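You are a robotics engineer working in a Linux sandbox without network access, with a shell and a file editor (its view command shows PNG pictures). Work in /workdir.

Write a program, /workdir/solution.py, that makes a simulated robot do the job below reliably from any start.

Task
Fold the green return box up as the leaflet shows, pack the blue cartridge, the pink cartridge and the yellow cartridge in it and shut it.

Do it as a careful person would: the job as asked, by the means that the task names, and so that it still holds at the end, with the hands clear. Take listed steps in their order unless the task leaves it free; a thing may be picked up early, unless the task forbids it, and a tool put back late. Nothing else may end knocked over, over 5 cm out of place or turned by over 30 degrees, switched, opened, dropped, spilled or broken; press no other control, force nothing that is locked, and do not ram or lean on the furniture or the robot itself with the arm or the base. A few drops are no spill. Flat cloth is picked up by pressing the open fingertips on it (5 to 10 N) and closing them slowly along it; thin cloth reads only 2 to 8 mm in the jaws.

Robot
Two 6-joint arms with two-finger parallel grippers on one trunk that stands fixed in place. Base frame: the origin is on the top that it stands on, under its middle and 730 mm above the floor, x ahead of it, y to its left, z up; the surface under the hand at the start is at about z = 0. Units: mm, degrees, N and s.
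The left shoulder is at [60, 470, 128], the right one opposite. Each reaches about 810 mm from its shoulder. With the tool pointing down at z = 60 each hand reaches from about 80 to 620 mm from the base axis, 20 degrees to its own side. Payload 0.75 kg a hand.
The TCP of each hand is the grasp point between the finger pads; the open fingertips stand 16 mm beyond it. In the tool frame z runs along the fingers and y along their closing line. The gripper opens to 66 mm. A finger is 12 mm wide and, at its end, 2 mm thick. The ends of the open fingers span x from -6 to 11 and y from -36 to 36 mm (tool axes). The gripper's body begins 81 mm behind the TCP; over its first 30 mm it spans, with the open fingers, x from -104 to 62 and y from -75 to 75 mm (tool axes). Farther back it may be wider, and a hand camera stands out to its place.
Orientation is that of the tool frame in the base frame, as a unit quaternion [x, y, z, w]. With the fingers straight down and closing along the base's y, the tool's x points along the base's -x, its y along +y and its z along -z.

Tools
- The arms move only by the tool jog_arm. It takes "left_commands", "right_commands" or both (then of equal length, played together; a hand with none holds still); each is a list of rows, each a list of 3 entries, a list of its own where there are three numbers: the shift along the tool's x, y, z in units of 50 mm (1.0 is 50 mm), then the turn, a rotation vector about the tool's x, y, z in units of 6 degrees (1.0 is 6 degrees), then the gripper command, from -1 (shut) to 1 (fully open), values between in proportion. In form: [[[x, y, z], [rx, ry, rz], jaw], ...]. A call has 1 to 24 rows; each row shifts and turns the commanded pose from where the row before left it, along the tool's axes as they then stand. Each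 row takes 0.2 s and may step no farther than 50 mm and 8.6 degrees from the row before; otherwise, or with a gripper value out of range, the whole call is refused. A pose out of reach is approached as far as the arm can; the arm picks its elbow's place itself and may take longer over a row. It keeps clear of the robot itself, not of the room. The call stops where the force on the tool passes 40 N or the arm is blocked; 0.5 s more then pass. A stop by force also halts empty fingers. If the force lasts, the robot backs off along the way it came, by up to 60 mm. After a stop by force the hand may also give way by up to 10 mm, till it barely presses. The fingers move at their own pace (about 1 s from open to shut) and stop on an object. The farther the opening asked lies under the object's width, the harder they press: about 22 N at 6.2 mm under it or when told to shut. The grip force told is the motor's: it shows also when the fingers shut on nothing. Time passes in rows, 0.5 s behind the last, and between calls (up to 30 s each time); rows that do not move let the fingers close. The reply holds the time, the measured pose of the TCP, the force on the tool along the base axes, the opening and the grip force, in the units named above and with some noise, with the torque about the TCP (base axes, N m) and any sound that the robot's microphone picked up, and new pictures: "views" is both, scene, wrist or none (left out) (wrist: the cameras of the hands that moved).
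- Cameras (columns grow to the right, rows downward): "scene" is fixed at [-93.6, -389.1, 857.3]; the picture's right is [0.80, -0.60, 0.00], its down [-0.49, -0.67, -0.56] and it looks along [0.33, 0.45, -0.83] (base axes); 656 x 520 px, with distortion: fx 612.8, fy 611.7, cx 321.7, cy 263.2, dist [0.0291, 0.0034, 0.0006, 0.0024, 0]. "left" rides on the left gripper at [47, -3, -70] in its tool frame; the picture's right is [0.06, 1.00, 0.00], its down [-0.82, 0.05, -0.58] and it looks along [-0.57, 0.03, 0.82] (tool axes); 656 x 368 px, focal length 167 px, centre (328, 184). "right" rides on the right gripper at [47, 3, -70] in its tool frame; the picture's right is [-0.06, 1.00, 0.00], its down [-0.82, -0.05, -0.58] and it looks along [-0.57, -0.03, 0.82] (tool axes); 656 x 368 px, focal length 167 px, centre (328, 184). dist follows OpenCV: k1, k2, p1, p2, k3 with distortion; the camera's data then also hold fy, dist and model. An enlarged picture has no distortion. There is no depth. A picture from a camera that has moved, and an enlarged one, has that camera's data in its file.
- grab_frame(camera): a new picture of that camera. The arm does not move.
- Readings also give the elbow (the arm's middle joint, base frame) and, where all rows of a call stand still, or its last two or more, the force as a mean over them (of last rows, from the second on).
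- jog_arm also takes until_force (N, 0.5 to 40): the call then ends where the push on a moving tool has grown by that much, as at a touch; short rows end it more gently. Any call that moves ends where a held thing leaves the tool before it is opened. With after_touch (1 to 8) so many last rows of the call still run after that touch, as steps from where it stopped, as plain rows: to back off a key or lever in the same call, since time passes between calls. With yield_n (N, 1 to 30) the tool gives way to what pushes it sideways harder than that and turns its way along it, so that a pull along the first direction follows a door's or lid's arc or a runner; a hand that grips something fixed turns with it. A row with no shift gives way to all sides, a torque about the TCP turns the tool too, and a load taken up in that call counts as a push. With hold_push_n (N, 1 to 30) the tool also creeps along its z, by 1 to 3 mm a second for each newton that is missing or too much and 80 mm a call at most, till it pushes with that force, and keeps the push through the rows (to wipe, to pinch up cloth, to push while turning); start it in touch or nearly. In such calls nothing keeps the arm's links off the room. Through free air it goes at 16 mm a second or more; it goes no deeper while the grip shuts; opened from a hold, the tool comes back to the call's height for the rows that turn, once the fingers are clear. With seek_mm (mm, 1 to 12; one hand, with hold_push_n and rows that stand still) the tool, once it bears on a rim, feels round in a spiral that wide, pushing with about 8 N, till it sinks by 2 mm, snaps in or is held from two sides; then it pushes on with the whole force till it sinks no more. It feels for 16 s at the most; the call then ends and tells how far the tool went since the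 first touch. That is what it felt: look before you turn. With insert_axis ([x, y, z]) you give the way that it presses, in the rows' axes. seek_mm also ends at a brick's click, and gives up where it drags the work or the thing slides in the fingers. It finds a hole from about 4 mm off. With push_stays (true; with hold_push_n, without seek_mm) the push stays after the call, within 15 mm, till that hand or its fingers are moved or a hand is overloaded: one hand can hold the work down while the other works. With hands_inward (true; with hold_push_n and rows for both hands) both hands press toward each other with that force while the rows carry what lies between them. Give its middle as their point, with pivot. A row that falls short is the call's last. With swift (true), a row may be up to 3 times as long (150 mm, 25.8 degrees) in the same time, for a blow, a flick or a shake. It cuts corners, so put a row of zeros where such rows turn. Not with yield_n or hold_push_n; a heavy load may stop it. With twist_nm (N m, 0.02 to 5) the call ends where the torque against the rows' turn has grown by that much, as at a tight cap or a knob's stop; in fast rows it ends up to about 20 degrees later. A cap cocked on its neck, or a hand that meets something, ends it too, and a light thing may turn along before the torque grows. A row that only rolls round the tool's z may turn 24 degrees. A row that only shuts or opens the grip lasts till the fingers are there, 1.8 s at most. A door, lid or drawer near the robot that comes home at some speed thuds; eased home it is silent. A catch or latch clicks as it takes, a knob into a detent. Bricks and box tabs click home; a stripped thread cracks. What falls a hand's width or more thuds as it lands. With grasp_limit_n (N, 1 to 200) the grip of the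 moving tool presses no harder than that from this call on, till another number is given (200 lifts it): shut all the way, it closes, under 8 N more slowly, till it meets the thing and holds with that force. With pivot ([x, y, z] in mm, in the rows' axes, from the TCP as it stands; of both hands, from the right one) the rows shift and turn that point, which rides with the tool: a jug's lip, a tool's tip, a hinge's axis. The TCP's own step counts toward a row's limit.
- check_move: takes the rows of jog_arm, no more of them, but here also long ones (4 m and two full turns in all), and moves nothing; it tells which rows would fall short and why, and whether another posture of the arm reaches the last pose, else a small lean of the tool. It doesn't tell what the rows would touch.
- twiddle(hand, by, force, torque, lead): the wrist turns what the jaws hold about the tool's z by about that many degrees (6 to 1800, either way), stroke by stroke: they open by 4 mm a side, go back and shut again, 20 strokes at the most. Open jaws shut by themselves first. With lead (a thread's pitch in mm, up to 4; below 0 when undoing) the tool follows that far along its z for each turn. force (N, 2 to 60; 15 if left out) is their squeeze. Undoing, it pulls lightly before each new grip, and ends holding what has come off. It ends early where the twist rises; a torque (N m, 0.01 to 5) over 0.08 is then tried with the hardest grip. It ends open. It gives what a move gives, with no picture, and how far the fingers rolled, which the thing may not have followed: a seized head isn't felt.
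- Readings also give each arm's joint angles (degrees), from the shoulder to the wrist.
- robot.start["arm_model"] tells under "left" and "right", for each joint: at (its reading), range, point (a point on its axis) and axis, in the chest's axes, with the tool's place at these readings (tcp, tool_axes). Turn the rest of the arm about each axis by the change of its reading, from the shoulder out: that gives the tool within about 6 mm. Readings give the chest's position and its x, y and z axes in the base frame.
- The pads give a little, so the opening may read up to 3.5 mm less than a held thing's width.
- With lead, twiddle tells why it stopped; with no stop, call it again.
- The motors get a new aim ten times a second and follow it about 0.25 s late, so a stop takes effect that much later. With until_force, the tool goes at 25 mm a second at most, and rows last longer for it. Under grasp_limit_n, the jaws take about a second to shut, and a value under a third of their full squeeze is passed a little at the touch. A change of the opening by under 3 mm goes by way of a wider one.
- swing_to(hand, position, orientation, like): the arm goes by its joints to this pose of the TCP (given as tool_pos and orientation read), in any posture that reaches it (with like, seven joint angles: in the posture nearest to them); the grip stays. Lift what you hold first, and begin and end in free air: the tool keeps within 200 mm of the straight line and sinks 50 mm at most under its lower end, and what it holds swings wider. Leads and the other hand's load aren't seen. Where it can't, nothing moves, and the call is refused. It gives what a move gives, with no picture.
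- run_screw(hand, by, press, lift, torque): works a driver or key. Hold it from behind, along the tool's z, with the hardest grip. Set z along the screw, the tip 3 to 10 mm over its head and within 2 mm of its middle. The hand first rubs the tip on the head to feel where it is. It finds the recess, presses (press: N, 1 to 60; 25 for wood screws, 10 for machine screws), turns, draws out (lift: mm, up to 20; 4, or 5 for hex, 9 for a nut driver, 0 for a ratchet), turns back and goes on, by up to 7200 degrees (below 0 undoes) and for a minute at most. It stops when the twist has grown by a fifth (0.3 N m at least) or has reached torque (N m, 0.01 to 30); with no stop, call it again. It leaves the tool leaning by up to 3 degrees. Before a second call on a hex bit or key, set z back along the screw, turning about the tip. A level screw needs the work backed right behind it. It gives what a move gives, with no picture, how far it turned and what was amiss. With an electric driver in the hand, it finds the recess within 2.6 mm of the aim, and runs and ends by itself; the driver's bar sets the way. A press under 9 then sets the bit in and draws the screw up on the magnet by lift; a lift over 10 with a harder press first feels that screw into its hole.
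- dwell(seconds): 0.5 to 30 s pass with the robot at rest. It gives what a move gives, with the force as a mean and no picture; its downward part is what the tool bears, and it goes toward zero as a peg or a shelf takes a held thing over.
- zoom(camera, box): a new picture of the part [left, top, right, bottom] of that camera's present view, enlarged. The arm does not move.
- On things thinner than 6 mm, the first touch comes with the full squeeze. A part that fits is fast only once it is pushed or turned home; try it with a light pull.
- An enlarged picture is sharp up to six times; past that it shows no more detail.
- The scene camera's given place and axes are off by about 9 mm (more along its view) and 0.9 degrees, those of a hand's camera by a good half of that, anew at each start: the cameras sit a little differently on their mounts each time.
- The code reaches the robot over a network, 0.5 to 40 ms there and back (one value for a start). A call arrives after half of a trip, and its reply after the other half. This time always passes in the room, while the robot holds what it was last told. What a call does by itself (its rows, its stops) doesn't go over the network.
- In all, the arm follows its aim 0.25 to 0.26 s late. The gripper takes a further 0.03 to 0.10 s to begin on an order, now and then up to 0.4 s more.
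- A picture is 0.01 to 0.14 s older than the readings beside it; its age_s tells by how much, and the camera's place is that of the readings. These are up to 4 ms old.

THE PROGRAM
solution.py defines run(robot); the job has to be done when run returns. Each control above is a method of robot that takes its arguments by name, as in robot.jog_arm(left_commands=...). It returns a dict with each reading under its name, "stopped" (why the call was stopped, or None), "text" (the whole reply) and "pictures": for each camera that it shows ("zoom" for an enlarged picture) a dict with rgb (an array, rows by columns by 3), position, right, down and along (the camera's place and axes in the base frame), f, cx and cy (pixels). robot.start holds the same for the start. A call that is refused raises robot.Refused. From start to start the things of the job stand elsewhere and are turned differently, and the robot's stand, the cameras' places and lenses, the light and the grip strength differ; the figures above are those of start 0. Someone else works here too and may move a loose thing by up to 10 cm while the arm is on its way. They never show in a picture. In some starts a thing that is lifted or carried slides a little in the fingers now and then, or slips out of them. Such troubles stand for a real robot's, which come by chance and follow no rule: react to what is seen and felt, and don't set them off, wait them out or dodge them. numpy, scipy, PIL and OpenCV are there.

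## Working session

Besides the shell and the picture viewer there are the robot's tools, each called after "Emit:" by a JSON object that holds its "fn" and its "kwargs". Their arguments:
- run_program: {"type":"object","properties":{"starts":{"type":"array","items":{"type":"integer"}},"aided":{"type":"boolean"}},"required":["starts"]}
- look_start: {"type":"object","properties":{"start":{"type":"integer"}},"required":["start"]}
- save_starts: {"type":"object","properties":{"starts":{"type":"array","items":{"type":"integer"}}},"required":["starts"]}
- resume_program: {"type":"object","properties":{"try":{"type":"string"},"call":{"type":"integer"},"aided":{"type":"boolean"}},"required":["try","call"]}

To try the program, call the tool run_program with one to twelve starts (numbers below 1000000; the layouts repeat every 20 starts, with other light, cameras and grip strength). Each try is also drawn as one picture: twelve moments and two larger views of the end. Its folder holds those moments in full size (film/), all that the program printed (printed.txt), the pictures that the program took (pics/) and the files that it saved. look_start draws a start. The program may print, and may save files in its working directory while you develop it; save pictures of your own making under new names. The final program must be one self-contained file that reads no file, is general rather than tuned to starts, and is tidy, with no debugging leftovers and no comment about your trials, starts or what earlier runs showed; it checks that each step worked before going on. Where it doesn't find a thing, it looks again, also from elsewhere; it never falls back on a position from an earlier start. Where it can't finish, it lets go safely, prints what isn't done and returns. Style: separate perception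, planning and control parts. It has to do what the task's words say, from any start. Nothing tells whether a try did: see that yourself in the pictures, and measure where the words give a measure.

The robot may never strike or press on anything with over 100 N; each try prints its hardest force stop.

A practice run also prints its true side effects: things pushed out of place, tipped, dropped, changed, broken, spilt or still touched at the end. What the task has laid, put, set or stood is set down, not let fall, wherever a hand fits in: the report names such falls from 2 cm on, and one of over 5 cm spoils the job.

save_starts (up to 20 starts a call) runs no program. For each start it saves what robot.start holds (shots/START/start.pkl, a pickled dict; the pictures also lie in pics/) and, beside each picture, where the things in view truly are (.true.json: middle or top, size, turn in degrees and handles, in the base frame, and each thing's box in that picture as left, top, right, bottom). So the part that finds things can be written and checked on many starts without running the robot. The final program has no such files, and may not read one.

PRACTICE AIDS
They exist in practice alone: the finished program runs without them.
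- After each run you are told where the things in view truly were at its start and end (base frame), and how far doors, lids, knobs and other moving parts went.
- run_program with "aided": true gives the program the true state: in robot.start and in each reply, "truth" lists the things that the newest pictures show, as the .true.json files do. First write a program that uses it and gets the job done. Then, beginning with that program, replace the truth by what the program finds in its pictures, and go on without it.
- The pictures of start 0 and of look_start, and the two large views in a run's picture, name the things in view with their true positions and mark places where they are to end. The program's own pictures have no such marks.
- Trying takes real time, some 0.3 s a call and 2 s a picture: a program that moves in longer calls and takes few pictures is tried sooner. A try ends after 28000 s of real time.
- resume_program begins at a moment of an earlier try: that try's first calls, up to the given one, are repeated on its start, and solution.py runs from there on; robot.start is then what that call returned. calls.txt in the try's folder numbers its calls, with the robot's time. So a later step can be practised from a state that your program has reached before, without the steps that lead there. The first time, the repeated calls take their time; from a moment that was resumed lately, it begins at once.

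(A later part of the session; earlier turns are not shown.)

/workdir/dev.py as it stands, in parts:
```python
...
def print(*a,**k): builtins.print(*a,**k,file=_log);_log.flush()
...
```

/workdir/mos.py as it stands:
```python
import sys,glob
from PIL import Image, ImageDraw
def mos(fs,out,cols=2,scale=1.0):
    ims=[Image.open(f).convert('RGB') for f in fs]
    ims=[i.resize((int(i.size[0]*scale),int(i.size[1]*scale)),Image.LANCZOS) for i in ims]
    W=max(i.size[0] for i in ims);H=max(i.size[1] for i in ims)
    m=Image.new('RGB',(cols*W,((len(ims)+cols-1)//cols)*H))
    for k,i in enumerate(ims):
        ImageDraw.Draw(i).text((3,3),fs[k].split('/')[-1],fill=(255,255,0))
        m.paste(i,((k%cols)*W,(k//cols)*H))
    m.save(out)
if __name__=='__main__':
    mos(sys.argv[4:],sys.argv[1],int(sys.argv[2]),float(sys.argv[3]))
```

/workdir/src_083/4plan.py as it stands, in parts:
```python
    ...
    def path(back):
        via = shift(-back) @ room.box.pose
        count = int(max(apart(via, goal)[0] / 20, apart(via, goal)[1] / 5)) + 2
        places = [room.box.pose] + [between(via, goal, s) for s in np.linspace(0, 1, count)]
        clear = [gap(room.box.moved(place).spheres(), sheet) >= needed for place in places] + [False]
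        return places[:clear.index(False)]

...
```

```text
truly, at the end (base frame, mm): green return box middle [246.0, -14.0, 2.0], turned -175.0 degrees; blue cartridge middle [188.0, -35.0, 11.0], turned -85.0 degrees; green return box inside top [246.0, -15.0, 3.0], turned -175.0 degrees; pink cartridge middle [201.0, -347.0, 8.0], turned 20.0 degrees; yellow cartridge middle [339.0, -371.0, 8.0], turned 88.0 degrees; guide post middle [269.0, 491.0, 43.0], turned 90.0 degrees; guide post middle [221.0, 491.0, 43.0], turned 90.0 degrees; green return box lid flap middle [263.0, -202.0, 134.0], turned to 62.6 degrees (shut 90.0, open 0.0); guide post middle [269.0, 539.0, 43.0], turned 90.0 degrees; guide post middle [221.0, 539.0, 43.0], turned 90.0 degrees; wing nut middle [335.0, 515.0, 12.0], turned -90.0 degrees; wing nut middle [390.0, 515.0, 12.0], turned -90.0 degrees; green return box lid middle [260.0, -163.0, 74.0], turned to 0.0 degrees (shut 90.0, open 0.0); green return box right lid wing middle [183.0, -160.0, 92.0], turned to 92.7 degrees (shut 90.0, open 0.0); green return box left lid wing middle [334.0, -145.0, 92.0], turned to 94.4 degrees (shut 90.0, open 0.0); bale marker middle [450.0, 515.0, 9.0], turned -90.0 degrees
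truly, parts that move: green return box right lid wing turns from 90 (shut) to 0 (open) degrees: 0 at the start, 0 to 160.7 on the way, 92.7 at the end; green return box inner wall turns from 90 (shut) to 0 (open) degrees: -0 at the start, -0 to 101.1 on the way, 87.5 at the end; green return box right back ear turns from 90 (shut) to 0 (open) degrees: 0 at the start, -45.2 to 159.8 on the way, 92.4 at the end; green return box wall top turns from 90 (shut) to 0 (open) degrees: -0 at the start, -0.6 to 97.1 on the way, 91.8 at the end; green return box lid flap turns from 90 (shut) to 0 (open) degrees: -0 at the start, -0 to 121.2 on the way, 62.6 at the end; green return box lid turns from 90 (shut) to 0 (open) degrees: -0 at the start, -0.6 to 11.9 on the way, 0 at the end; green return box back wall turns from 90 (shut) to 0 (open) degrees: -0 at the start, -1.1 to 44.2 on the way, 39.2 at the end; green return box left back ear turns from 90 (shut) to 0 (open) degrees: 0 at the start, -37.4 to 159 on the way, 92.7 at the end
Stopped: the box does not show as expected. Not done: pack the cartridges, shut the lid.

start 143: the program ran to its end; ended at 2205 s after 1543 calls; force stops 0; side effects: none; picture: runs/085_start143/film.png
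truly, at the start (base frame, mm): green return box middle [143.0, 134.0, 2.0], turned -21.0 degrees; blue cartridge middle [234.0, -64.0, 8.0], turned -19.0 degrees; green return box inside top [144.0, 136.0, 3.0], turned -21.0 degrees; pink cartridge middle [347.0, 15.0, 8.0], turned 167.0 degrees; yellow cartridge middle [217.0, -208.0, 8.0], turned 134.0 degrees; leaflet middle [514.0, 120.0, 133.0], turned -90.0 degrees; green return box right back ear middle [278.0, 177.0, 2.0], turned to 0.0 degrees (shut 90.0, open 0.0); green return box right lid wing middle [298.0, 267.0, 2.0], turned to 0.0 degrees (shut 90.0, open 0.0); green return box right side middle [247.0, 95.0, 2.0], turned to -0.0 degrees (shut 90.0, open 0.0); green return box lid middle [205.0, 299.0, 2.0], turned to -0.0 degrees (shut 90.0, open 0.0); green return box back wall middle [175.0, 219.0, 2.0], turned to -0.0 degrees (shut 90.0, open 0.0); green return box right front ear middle [216.0, 13.0, 2.0], turned to -0.0 degrees (shut 90.0, open 0.0); green return box lid flap middle [234.0, 374.0, 2.0], turned to -0.0 degrees (shut 90.0, open 0.0); green return box left lid wing middle [115.0, 336.0, 2.0], turned to 0.0 degrees (shut 90.0, open 0.0); green return box inner wall middle [88.0, -11.0, 2.0], turned to -0.0 degrees (shut 90.0, open 0.0); green return box wall top middle [100.0, 19.0, 2.0], turned to -0.0 degrees (shut 90.0, open 0.0)
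truly, at the end (base frame, mm): green return box middle [191.0, -41.0, 2.0], turned -6.0 degrees; blue cartridge middle [416.0, -171.0, 8.0], turned 180.0 degrees; green return box inside top [191.0, -39.0, 4.0], turned -6.0 degrees; pink cartridge middle [413.0, -244.0, 8.0], turned 0.0 degrees; yellow cartridge middle [419.0, -314.0, 8.0], turned -1.0 degrees; guide post middle [169.0, 591.0, 43.0], turned 90.0 degrees; guide post middle [121.0, 591.0, 43.0], turned 90.0 degrees; green return box lid flap middle [218.0, 211.0, 26.0], turned to 23.2 degrees (shut 90.0, open 0.0); wing nut middle [235.0, 615.0, 12.0], turned -90.0 degrees; wing nut middle [290.0, 615.0, 12.0], turned -90.0 degrees; guide post middle [169.0, 639.0, 43.0], turned 90.0 degrees; bale marker middle [350.0, 615.0, 9.0], turned -90.0 degrees; guide post middle [121.0, 639.0, 43.0], turned 90.0 degrees; green return box wall top middle [184.0, -100.0, 60.0], turned to 85.4 degrees (shut 90.0, open 0.0); green return box lid middle [209.0, 134.0, 8.0], turned to 7.4 degrees (shut 90.0, open 0.0); green return box right lid wing middle [307.0, 127.0, 8.0], turned to 0.3 degrees (shut 90.0, open 0.0)
truly, parts that move: green return box right back ear turns from 90 (shut) to 0 (open) degrees: 0 at the start, -45.3 to 161.3 on the way, 92.3 at the end; green return box right lid wing turns from 90 (shut) to 0 (open) degrees: 0 at the start, 0 to 0.3 on the way, 0.3 at the end; green return box right side turns from 90 (shut) to 0 (open) degrees: -0 at the start, -0 to 151.3 on the way, 89.4 at the end; green return box lid turns from 90 (shut) to 0 (open) degrees: -0 at the start, -0.3 to 26.5 on the way, 7.4 at the end; green return box back wall turns from 90 (shut) to 0 (open) degrees: -0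 at the start, -2.5 to 0.5 on the way, -1.7 at the end; green return box right front ear turns from 90 (shut) to 0 (open) degrees: -0 at the start, -45.3 to 144.9 on the way, 89.6 at the end; green return box lid flap turns from 90 (shut) to 0 (open) degrees: -0 at the start, -0 to 41.9 on the way, 23.2 at the end; green return box left lid wing turns from 90 (shut) to 0 (open) degrees: 0 at the start, 0 to 0.4 on the way, 0.4 at the end
Stopped: the flap does not stay folded. Not done: fold the lid's wings and flap in, raise the back wall, pack the cartridges, shut the lid.

start 152: the program ran to its end; ended at 1496 s after 1013 calls; force stops 0; side effects: none; picture: runs/085_start152/film.png
truly, at the start (base frame, mm): green return box middle [221.0, 225.0, 2.0], turned 69.0 degrees; blue cartridge middle [154.0, 15.0, 8.0], turned -103.0 degrees; green return box inside top [220.0, 226.0, 3.0], turned 69.0 degrees; pink cartridge middle [243.0, -45.0, 8.0], turned 45.0 degrees; yellow cartridge middle [302.0, -204.0, 8.0], turned -95.0 degrees; green return box right front ear middle [343.0, 297.0, 2.0], turned to -0.0 degrees (shut 90.0, open 0.0); leaflet middle [513.0, 152.0, 133.0], turned -91.0 degrees; green return box front wall middle [306.0, 192.0, 2.0], turned to -0.0 degrees (shut 90.0, open 0.0); green return box wall top middle [336.0, 181.0, 2.0], turned to -0.0 degrees (shut 90.0, open 0.0); green return box inner wall middle [366.0, 169.0, 2.0], turned to -0.0 degrees (shut 90.0, open 0.0); green return box right side middle [261.0, 328.0, 2.0], turned to -0.0 degrees (shut 90.0, open 0.0); green return box left front ear middle [263.0, 91.0, 2.0], turned to -0.0 degrees (shut 90.0, open 0.0); green return box left side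 middle [181.0, 122.0, 2.0], turned to -0.0 degrees (shut 90.0, open 0.0); green return box right back ear middle [179.0, 360.0, 2.0], turned to 0.0 degrees (shut 90.0, open 0.0); green return box back wall middle [137.0, 258.0, 2.0], turned to -0.0 degrees (shut 90.0, open 0.0); green return box left back ear middle [100.0, 154.0, 2.0], turned to 0.0 degrees (shut 90.0, open 0.0)
truly, at the end (base frame, mm): green return box middle [174.0, -61.0, 2.0], turned -7.0 degrees; green return box inside top [174.0, -59.0, 3.0], turned -7.0 degrees; green return box wall top middle [167.0, -119.0, 60.0], turned to 89.3 degrees (shut 90.0, open 0.0); green return box front wall middle [167.0, -123.0, 31.0], turned to 89.5 degrees (shut 90.0, open 0.0); green return box inner wall middle [167.0, -115.0, 31.0], turned to 90.0 degrees (shut 90.0, open 0.0); green return box lid flap middle [168.0, -111.0, 34.0], turned to 87.2 degrees (shut 90.0, open 0.0); leaflet middle [513.0, 152.0, 133.0], turned -91.0 degrees; green return box left front ear middle [115.0, -113.0, 31.0], turned to 89.6 degrees (shut 90.0, open 0.0); green return box right side middle [255.0, -71.0, 31.0], turned to 89.8 degrees (shut 90.0, open 0.0); green return box right lid wing middle [250.0, -66.0, 38.0], turned to 92.9 degrees (shut 90.0, open 0.0); green return box lid middle [175.0, -54.0, 59.0], turned to 92.6 degrees (shut 90.0, open 0.0)
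truly, parts that move: green return box right front ear turns from 90 (shut) to 0 (open) degrees: -0 at the start, -60.8 to 144.9 on the way, 89.6 at the end; green return box front wall turns from 90 (shut) to 0 (open) degrees: -0 at the start, -0.2 to 90.5 on the way, 89.5 at the end; green return box wall top turns from 90 (shut) to 0 (open) degrees: -0 at the start, -0.9 to 96.9 on the way, 89.3 at the end; green return box inner wall turns from 90 (shut) to 0 (open) degrees: -0 at the start, -0 to 109.3 on the way, 90 at the end; green return box right side turns from 90 (shut) to 0 (open) degrees: -0 at the start, -0 to 155.7 on the way, 89.8 at the end; green return box left front ear turns from 90 (shut) to 0 (open) degrees: -0 at the start, -31.9 to 147.3 on the way, 89.6 at the end; green return box left side turns from 90 (shut) to 0 (open) degrees: -0 at the start, -0 to 147.9 on the way, 89.8 at the end; green return box right back ear turns from 90 (shut) to 0 (open) degrees: 0 at the start, -60.8 to 160.4 on the way, 92.2 at the end
The box is folded, packed and shut.

start 166: the program ran to its end; ended at 1522 s after 1014 calls; force stops 1, the hardest at 40 N; side effects: none; picture: runs/085_start166/film.png
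truly, at the start (base frame, mm): green return box middle [251.0, 197.0, 2.0], turned -153.0 degrees; blue cartridge middle [179.0, -54.0, 8.0], turned 145.0 degrees; green return box inside top [252.0, 195.0, 3.0], turned -153.0 degrees; pink cartridge middle [449.0, -160.0, 8.0], turned 108.0 degrees; yellow cartridge middle [306.0, -234.0, 8.0], turned 64.0 degrees; green return box left back ear middle [389.0, 170.0, 2.0], turned to 0.0 degrees (shut 90.0, open 0.0); green return box left side middle [349.0, 248.0, 2.0], turned to -0.0 degrees (shut 90.0, open 0.0); green return box right lid wing middle [246.0, -7.0, 2.0], turned to 0.0 degrees (shut 90.0, open 0.0); green return box back wall middle [293.0, 116.0, 2.0], turned to -0.0 degrees (shut 90.0, open 0.0); green return box left lid wing middle [420.0, 83.0, 2.0], turned to 0.0 degrees (shut 90.0, open 0.0); green return box lid flap middle [369.0, -32.0, 2.0], turned to -0.0 degrees (shut 90.0, open 0.0); green return box left front ear middle [309.0, 325.0, 2.0], turned to -0.0 degrees (shut 90.0, open 0.0); green return box lid middle [332.0, 40.0, 2.0], turned to -0.0 degrees (shut 90.0, open 0.0); green return box front wall middle [209.0, 277.0, 2.0], turned to -0.0 degrees (shut 90.0, open 0.0); leaflet middle [593.0, 79.0, 133.0], turned -89.0 degrees; green return box right back ear middle [193.0, 68.0, 2.0], turned to 0.0 degrees (shut 90.0, open 0.0)
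truly, at the end (base frame, mm): green return box middle [209.0, 78.0, 2.0], turned -180.0 degrees; guide post middle [269.0, 591.0, 43.0], turned 90.0 degrees; guide post middle [221.0, 591.0, 43.0], turned 90.0 degrees; guide post middle [269.0, 639.0, 43.0], turned 90.0 degrees; guide post middle [221.0, 639.0, 43.0], turned 90.0 degrees; wing nut middle [335.0, 615.0, 12.0], turned -90.0 degrees; wing nut middle [390.0, 615.0, 12.0], turned -90.0 degrees; green return box wall top middle [209.0, 136.0, 59.0], turned to 93.6 degrees (shut 90.0, open 0.0); green return box front wall middle [209.0, 140.0, 31.0], turned to 89.5 degrees (shut 90.0, open 0.0); green return box inner wall middle [209.0, 132.0, 30.0], turned to 85.7 degrees (shut 90.0, open 0.0); bale marker middle [450.0, 615.0, 9.0], turned -90.0 degrees; green return box lid flap middle [209.0, 128.0, 30.0], turned to 85.5 degrees (shut 90.0, open 0.0); green return box lid middle [209.0, 71.0, 57.0], turned to 94.4 degrees (shut 90.0, open 0.0); green return box left side middle [291.0, 78.0, 31.0], turned to 89.8 degrees (shut 90.0, open 0.0); green return box left lid wing middle [285.0, 73.0, 36.0], turned to 93.2 degrees (shut 90.0, open 0.0); green return box right lid wing middle [133.0, 72.0, 36.0], turned to 91.4 degrees (shut 90.0, open 0.0)
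truly, parts that move: green return box left back ear turns from 90 (shut) to 0 (open) degrees: 0 at the start, -46.7 to 162 on the way, 90.5 at the end; green return box left side turns from 90 (shut) to 0 (open) degrees: -0 at the start, -0 to 151.7 on the way, 89.8 at the end; green return box right lid wing turns from 90 (shut) to 0 (open) degrees: 0 at the start, 0 to 159.3 on the way, 91.4 at the end; green return box back wall turns from 90 (shut) to 0 (open) degrees: -0 at the start, -0.6 to 90.5 on the way, 88 at the end; green return box left lid wing turns from 90 (shut) to 0 (open) degrees: 0 at the start, 0 to 158.6 on the way, 93.2 at the end; green return box lid flap turns from 90 (shut) to 0 (open) degrees: -0 at the start, -0 to 130.6 on the way, 85.5 at the end; green return box left front ear turns from 90 (shut) to 0 (open) degrees: -0 at the start, -46.8 to 144.7 on the way, 89.6 at the end; green return box lid turns from 90 (shut) to 0 (open) degrees: -0 at the start, -0.6 to 94.8 on the way, 94.4 at the end
The box is folded, packed and shut.
```

```bash
cd /workdir && cp solution.py solution_085.py; python mos.py v/a.png 3 0.62 runs/085_start149/film.png runs/085_start154/film.png runs/085_start143/film.png; for s in 149 154 143; do ls runs/085_start$s/film | tr '\n' ' '; echo; ls runs/085_start$s/pics | sort -n | grep png | tr '\n' ' ' | cut -c1-900; echo; done
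```

```text
00_0s.png 01_49s.png 02_93s.png 03_152s.png 04_242s.png 05_385s.png 06_625s.png 07_771s.png 08_956s.png 09_1149s.png 10_1310s.png 11_1431s.png 
000_left.png 000_right.png 000_scene.png 004_scene.png 005_zoom.png 007_left.png 011_left.png 015_left.png 019_left.png 022_left.png 027_right.png 029_right.png 033_right.png 037_right.png 040_zoom.png 041_scene.png 044_right.png 046_right.png 066_right.png 068_zoom.png 069_right.png 081_zoom.png 082_left.png 083_right.png 100_zoom.png 101_left.png 102_right.png 105_zoom.png 106_left.png 122_zoom.png 123_left.png 127_zoom.png 128_right.png 140_zoom.png 141_left.png 142_right.png 161_zoom.png 162_left.png 163_right.png 167_zoom.png 169_left.png 172_left.png 175_left.png 179_left.png 181_left.png 183_left.png 187_left.png 193_left.png 197_left.png 200_right.png 202_right.png 206_right.png 209_right.png 211_right.png 215_right.png 221_right.png 224_right.png 228_zoom.png 230_zoom.png 231_left.png 252_zoom.png 253_left.png 255_zoom.png 256_left.png 276_zoom.png 277_left.png 280_zoom.png 281_

00_0s.png 01_45s.png 02_91s.png 03_149s.png 04_256s.png 05_396s.png 06_644s.png 07_793s.png 08_975s.png 09_1200s.png 10_1348s.png 11_1459s.png 
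000_left.png 000_right.png 000_scene.png 004_scene.png 005_zoom.png 007_left.png 010_left.png 014_left.png 018_left.png 021_left.png 025_right.png 027_right.png 031_right.png 036_right.png 039_zoom.png 040_scene.png 042_zoom.png 044_right.png 056_zoom.png 057_left.png 058_right.png 076_zoom.png 077_left.png 078_right.png 080_zoom.png 081_left.png 082_right.png 095_zoom.png 096_left.png 097_right.png 117_zoom.png 118_left.png 119_right.png 123_zoom.png 125_left.png 127_left.png 131_left.png 134_left.png 137_left.png 139_left.png 143_left.png 149_left.png 153_left.png 156_right.png 159_right.png 162_right.png 166_right.png 168_right.png 172_right.png 178_right.png 181_right.png 185_zoom.png 187_zoom.png 188_left.png 209_zoom.png 210_left.png 212_zoom.png 213_left.png 230_zoom.png 231_left.png 233_zoom.png 234_left.png 237_zoom.png 238_left.png 239_right.png 257_zoom.png 258_left.png 259_ri

00_0s.png 01_49s.png 02_105s.png 03_208s.png 04_330s.png 05_515s.png 06_709s.png 07_879s.png 08_1085s.png 09_1487s.png 10_1832s.png 11_2205s.png 
000_left.png 000_right.png 000_scene.png 004_scene.png 005_zoom.png 007_left.png 010_left.png 014_left.png 018_left.png 021_left.png 026_right.png 028_right.png 032_right.png 036_right.png 039_zoom.png 040_scene.png 043_right.png 045_right.png 050_right.png 052_right.png 074_right.png 076_right.png 083_right.png 105_right.png 107_zoom.png 108_right.png 121_zoom.png 122_left.png 123_right.png 143_zoom.png 144_left.png 145_right.png 147_zoom.png 148_left.png 149_right.png 161_zoom.png 162_left.png 163_right.png 178_zoom.png 179_left.png 180_right.png 182_zoom.png 183_left.png 184_right.png 193_zoom.png 194_left.png 195_right.png 210_zoom.png 211_left.png 212_right.png 215_zoom.png 216_left.png 227_zoom.png 228_left.png 230_zoom.png 232_left.png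 235_left.png 238_left.png 241_left.png 244_left.png 246_left.png 249_left.png 255_left.png 259_left.png 262_right.png 264_right.png 268_right.png 2
```

View /workdir/runs/085_start149/film.png

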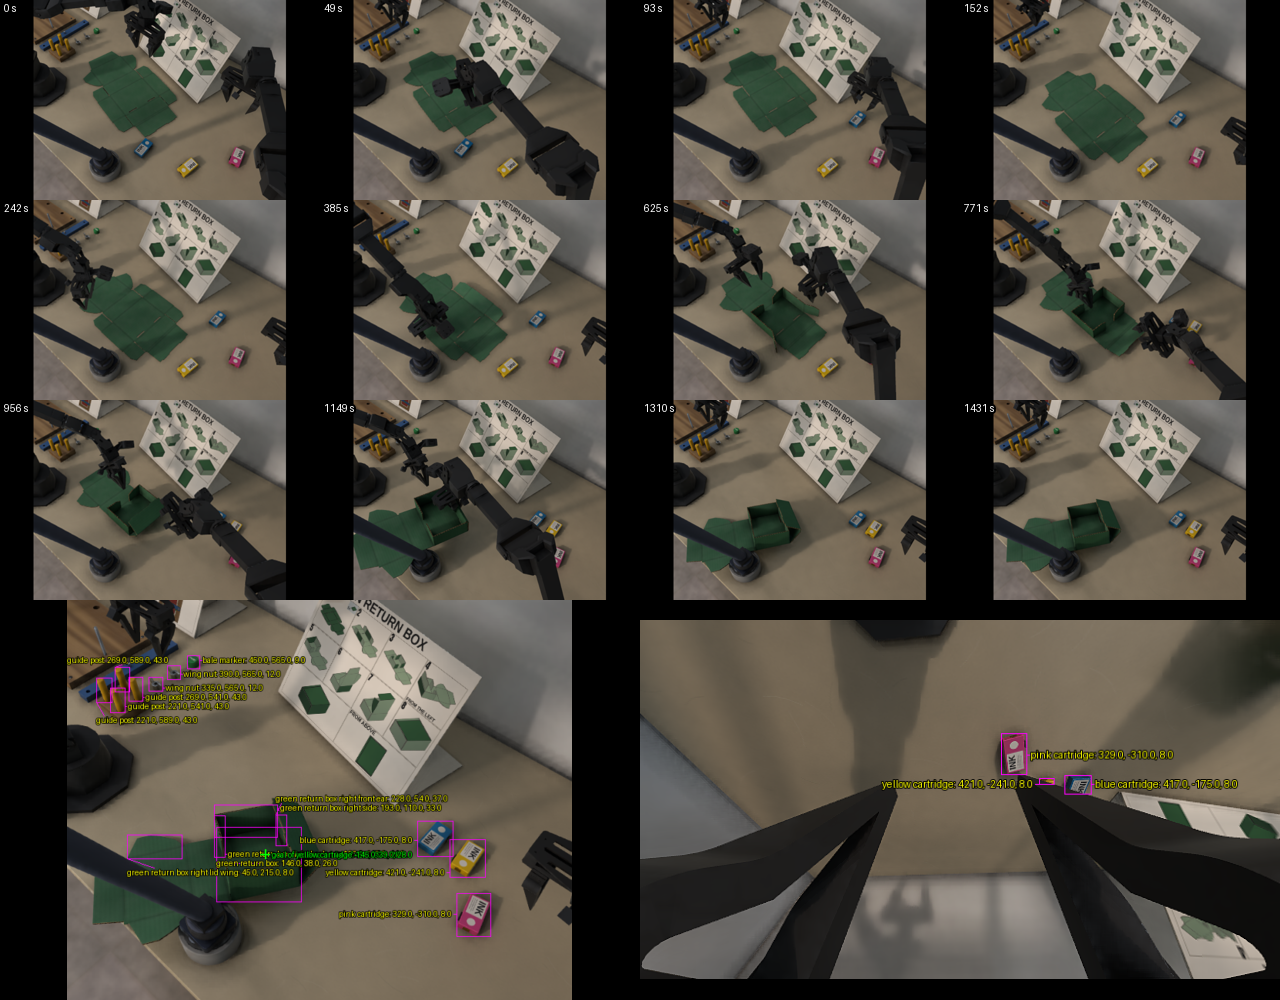

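View /workdir/runs/085_start154/film.png

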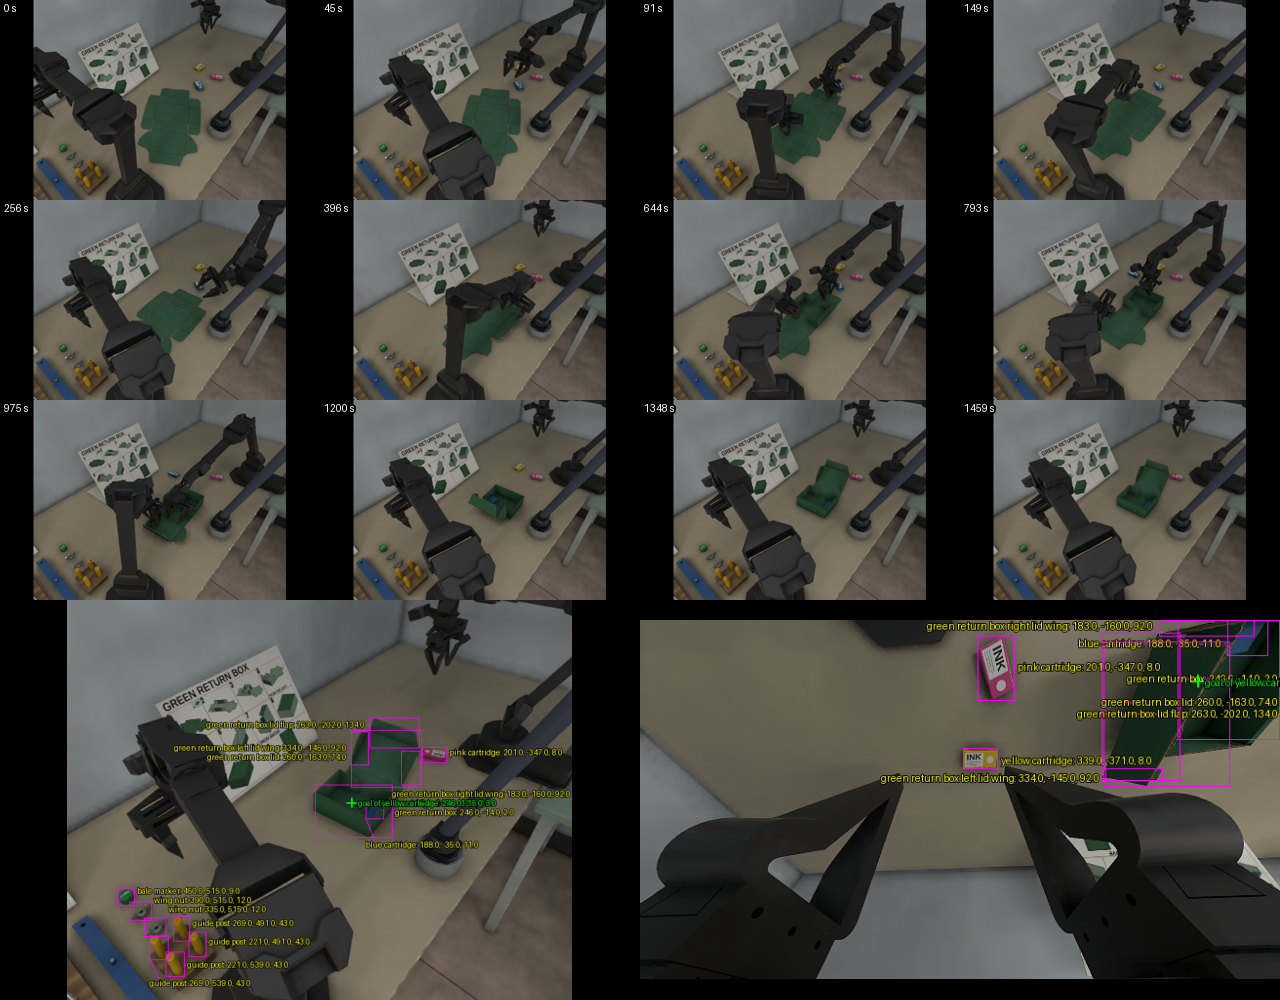

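View /workdir/runs/085_start143/film.png

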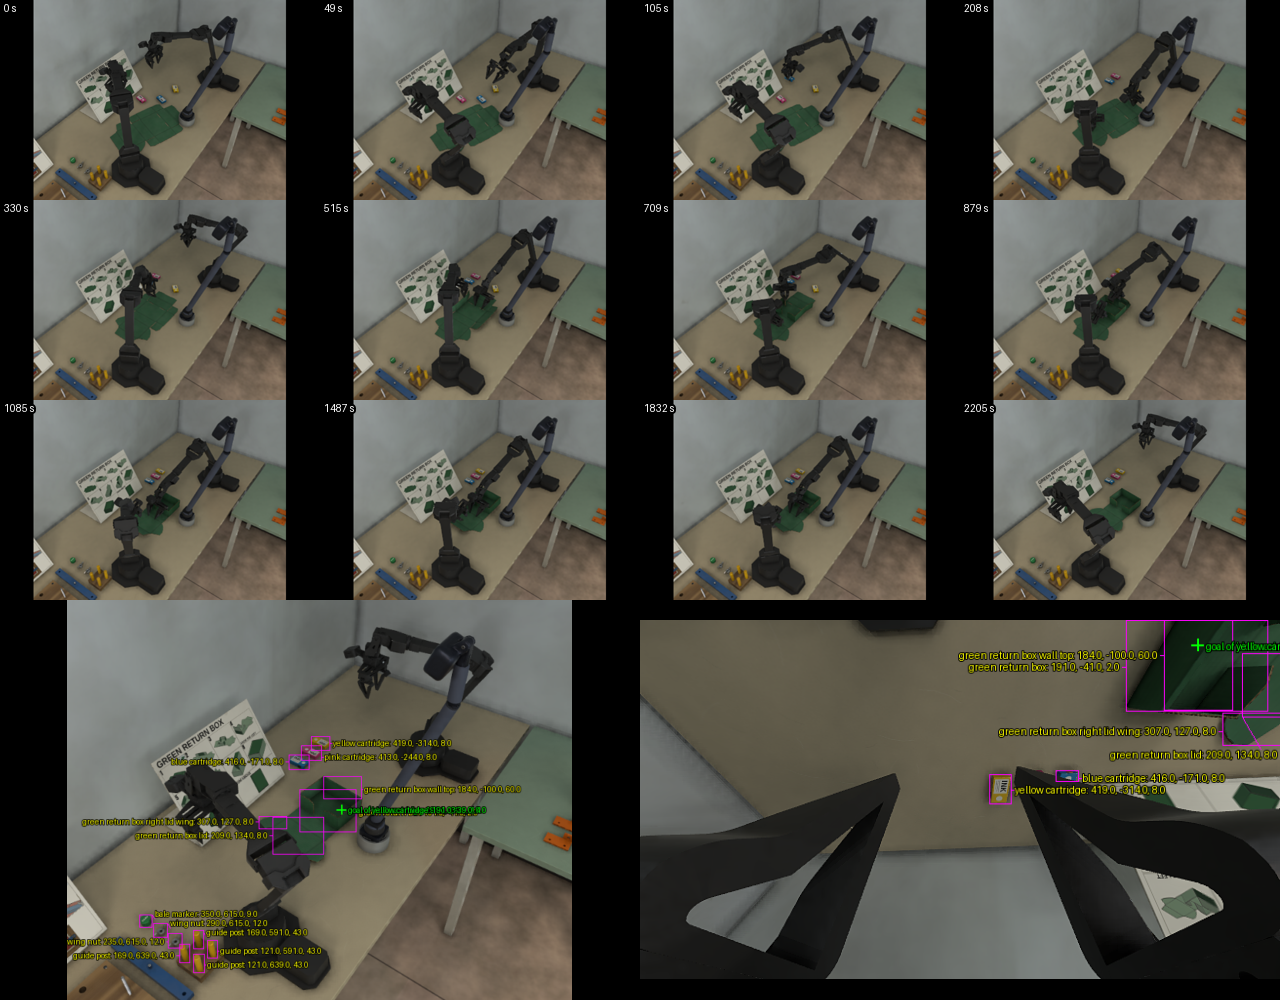

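```bash
cd /workdir && python - <<'E'
import glob,os,cv2,numpy as np
def pics(s): return sorted(glob.glob(f'runs/085_start{s}/pics/*.png'),key=lambda f:int(os.path.basename(f).split('_')[0]))
def mosaic(fs,out,c=6):
    ims=[]
    for f in fs:
        im=cv2.imread(f);im=cv2.resize(im,(300,int(300*im.shape[0]/im.shape[1])))[:260];t=np.zeros((260,300,3),'u1');t[:len(im)]=np.clip(im*1.5,0,255);cv2.putText(t,os.path.basename(f),(3,14),0,.45,(0,255,255),1);ims.append(t)
    while len(ims)%c: ims.append(ims[0]*0)
    cv2.imwrite(out,np.vstack([np.hstack(ims[i:i+c]) for i in range(0,len(ims),c)]))
n=lambda f:int(os.path.basename(f).split('_')[0])
for s in (149,154,143): print(s,[os.path.basename(f)[:-4] for f in pics(s) if n(f)>(560 if s!=143 else 700)][:75])
p=pics(154);mosaic([f for f in p if n(f)>740 and ('zoom' in f or 'scene' in f or 'right' in f)][:24],'v/a.png')
p=pics(143);mosaic([f for f in p if n(f)>760][:18],'v/b.png')
p=pics(149);mosaic([f for f in p if n(f)>560 and ('zoom' in f or 'right' in f)][:24],'v/c.png')
E
grep -n "def fold_holder" -A10 src/4plan.py; grep -n "def folding" -A14 src/4plan.py; grep -n "def fold_stroke" -A8 src/4plan.py; grep -n "def pin_stroke" -A12 src/4plan.py; sed -n 735,790p runs/085_start154/calls.txt | awk '{printf "%s %s %s|", $1,$2,substr($4,1,4)}'
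```

```text
149 ['561_left', '562_right', '620_left', '623_right', '625_zoom', '627_zoom', '628_right', '631_zoom', '632_left', '633_right', '677_left', '681_right', '683_zoom', '685_zoom', '686_left', '698_zoom', '699_left', '701_zoom', '702_left', '713_zoom', '714_left', '717_zoom', '718_right', '721_zoom', '722_left', '723_right', '769_zoom', '770_left', '771_right', '772_scene', '783_left', '786_right', '788_zoom', '789_scene', '791_left', '794_right', '796_zoom', '797_scene', '799_left', '802_right', '804_zoom', '805_scene', '807_left', '810_right', '812_zoom', '813_scene', '815_left', '818_right', '820_zoom', '821_scene', '823_left', '826_right', '828_zoom', '829_scene', '831_left', '834_right', '836_zoom', '837_scene']
154 ['561_right', '563_zoom', '564_left', '565_right', '580_zoom', '581_left', '582_right', '584_zoom', '585_left', '586_right', '589_zoom', '590_left', '591_right', '611_zoom', '612_left', '613_right', '619_zoom', '620_left', '641_zoom', '642_left', '644_zoom', '645_left', '664_zoom', '665_left', '668_zoom', '669_left', '672_zoom', '673_left', '674_right', '694_zoom', '695_left', '696_right', '703_zoom', '704_left', '707_zoom', '708_left', '709_right', '732_zoom', '733_left', '734_right', '739_zoom', '740_left', '743_zoom', '744_left', '745_right', '763_zoom', '764_left', '765_right', '770_zoom', '771_left', '772_right', '775_zoom', '776_left', '777_right', '790_zoom', '791_left', '792_right', '796_zoom', '797_left', '798_right', '801_right', '807_right', '824_left', '827_right', '829_zoom', '831_zoom', '832_right', '834_scene', '836_right', '838_right', '841_right', '855_right', '857_zoom', '858_right', '859_scene']
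143 ['711_zoom', '712_left', '714_zoom', '715_left', '718_zoom', '719_left', '720_right', '743_zoom', '744_left', '745_right', '749_zoom', '750_left', '751_right', '754_zoom', '755_left', '756_right', '778_zoom', '779_left', '780_right', '784_zoom', '785_left', '786_right', '789_zoom', '790_left', '791_right', '810_zoom', '811_left', '812_right', '825_left', '828_right', '830_zoom', '832_zoom', '833_left', '836_zoom', '837_left', '838_right', '856_zoom', '857_left', '858_right', '862_zoom', '863_left', '864_right', '867_zoom', '868_left', '869_right', '886_zoom', '887_left', '888_right', '892_zoom', '893_left', '894_right', '897_zoom', '898_left', '899_right', '920_zoom', '921_left', '922_right', '934_left', '937_right', '939_zoom', '941_zoom', '942_right', '953_zoom', '954_right', '956_zoom', '957_left', '958_right', '961_zoom', '962_left', '963_right', '978_zoom', '979_left', '980_right', '984_zoom', '985_left']
64:def fold_holder(name):
65-    x = -20 * PANELS[name].out[0]
66-    return hold_stroke('front', x, -48 if name in SIDES else 128)
67-
68-
69-def ear_pinch(name, flip, side_angle, angle, height=44.0):
70-    """The fingers reach over an ear's upper edge."""
71-    ear, out = PANELS[name], PANELS[PANELS[name].parent].out
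72-    upward, inward = out * cosd(side_angle) + UP * sind(side_angle), UP * cosd(side_angle) - out * sind(side_angle)
73-    radial, across = (ear.out * cosd(a) + inward * sind(a) for a in (angle, np.clip(angle, 3, 157)))
74-    return tool(ear.hinge + upward * height + 40 * radial, -upward, flip * np.cross(across, upward))
46:def folding(name, flip, first, angle, out=0.0, up=0.0):
47-    """The outer finger bears on a panel that stood at `first` degrees and has been brought to `angle`."""
48-    panel, (tilt, opening) = PANELS[name], fold_grip(name)
49-    bite = min(13, panel.width * sind(first) - 2)
50-    radial, normal = panel.out * cosd(angle) + UP * sind(angle), UP * cosd(angle) - panel.out * sind(angle)
51-    if angle < 90 - tilt:
52-        point, spot = radial * (panel.width - 2) - 1.5 * normal, (2.5, (opening / 2 + 1) * flip, 16 - bite)
53-    else:
54-        point, spot = radial * (panel.width - 2 - bite) - 2 * normal, (2.5, opening / 2 * flip, 16)
55-    return tool(panel.hinge + point + panel.out * out + UP * up, -UP * cosd(tilt) - panel.out * sind(tilt),
56-                flip * panel.out, spot)
57-
58-
59-def fold_stroke(name, first=17.0):
60-    return Stroke('rear', fold_grip(name)[1], lambda flip: [
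59:def fold_stroke(name, first=17.0):
60-    return Stroke('rear', fold_grip(name)[1], lambda flip: [
61-        folding(name, flip, first, *stop) for stop in ((first, 13, 75), (first, 13), (140,))])
62-
63-
64-def fold_holder(name):
65-    x = -20 * PANELS[name].out[0]
66-    return hold_stroke('front', x, -48 if name in SIDES else 128)
67-
35:def pin_stroke(role, y, height, tilt, sideways=(0,)):
36-    """The shut fingers hold the card down, leaning out of the other hand's way and, if need be, sideways."""
37-    return Stroke(role, 0, lambda way: [tool((0, y, z), lean(way[0], tilt), way[1] * Y)
38-                                        for z in (max(120, height + 60), height)], list(product(sideways, (1, -1))))
39-
40-
41-def fold_grip(name):
42-    """How far the hand leans outward while it folds this panel, and its opening."""
43-    return (10, 66) if name in SIDES else (15, 30) if name in WINGS else (25, 30)
44-
45-
46-def folding(name, flip, first, angle, out=0.0, up=0.0):
47-    """The outer finger bears on a panel that stood at `first` degrees and has been brought to `angle`."""
735 1121.0 grab|736 1130.9 jog_|737 1132.1 jog_|738 1135.2 jog_|739 1135.3 zoom|740 1135.3 grab|741 1135.4 grab|742 1138.2 jog_|743 1139.1 jog_|744 1139.1 grab|745 1140.9 jog_|746 1141.8 jog_|747 1142.7 jog_|748 1143.6 jog_|749 1144.5 jog_|750 1144.5 grab|751 1146.1 jog_|752 1147.4 jog_|753 1148.3 jog_|754 1149.2 jog_|755 1153.8 jog_|756 1154.9 jog_|757 1155.8 jog_|758 1157.7 jog_|759 1158.8 jog_|760 1159.8 jog_|761 1161.7 jog_|762 1163.8 jog_|763 1167.2 jog_|764 1168.1 jog_|765 1171.7 jog_|766 1171.7 grab|767 1175.2 jog_|768 1178.8 jog_|769 1178.8 grab|770 1182.4 jog_|771 1182.4 zoom|772 1196.5 jog_|773 1196.5 zoom|774 1196.6 grab|775 1200.4 jog_|776 1200.4 grab|777 1204.0 jog_|778 1204.0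 grab|779 1207.4 jog_|780 1207.4 grab|781 1209.2 jog_|782 1210.1 jog_|783 1210.1 grab|784 1211.7 jog_|785 1217.4 jog_|786 1218.3 jog_|787 1219.2 jog_|788 1224.6 jog_|789 1225.5 jog_|790 1226.4 jog_|
```

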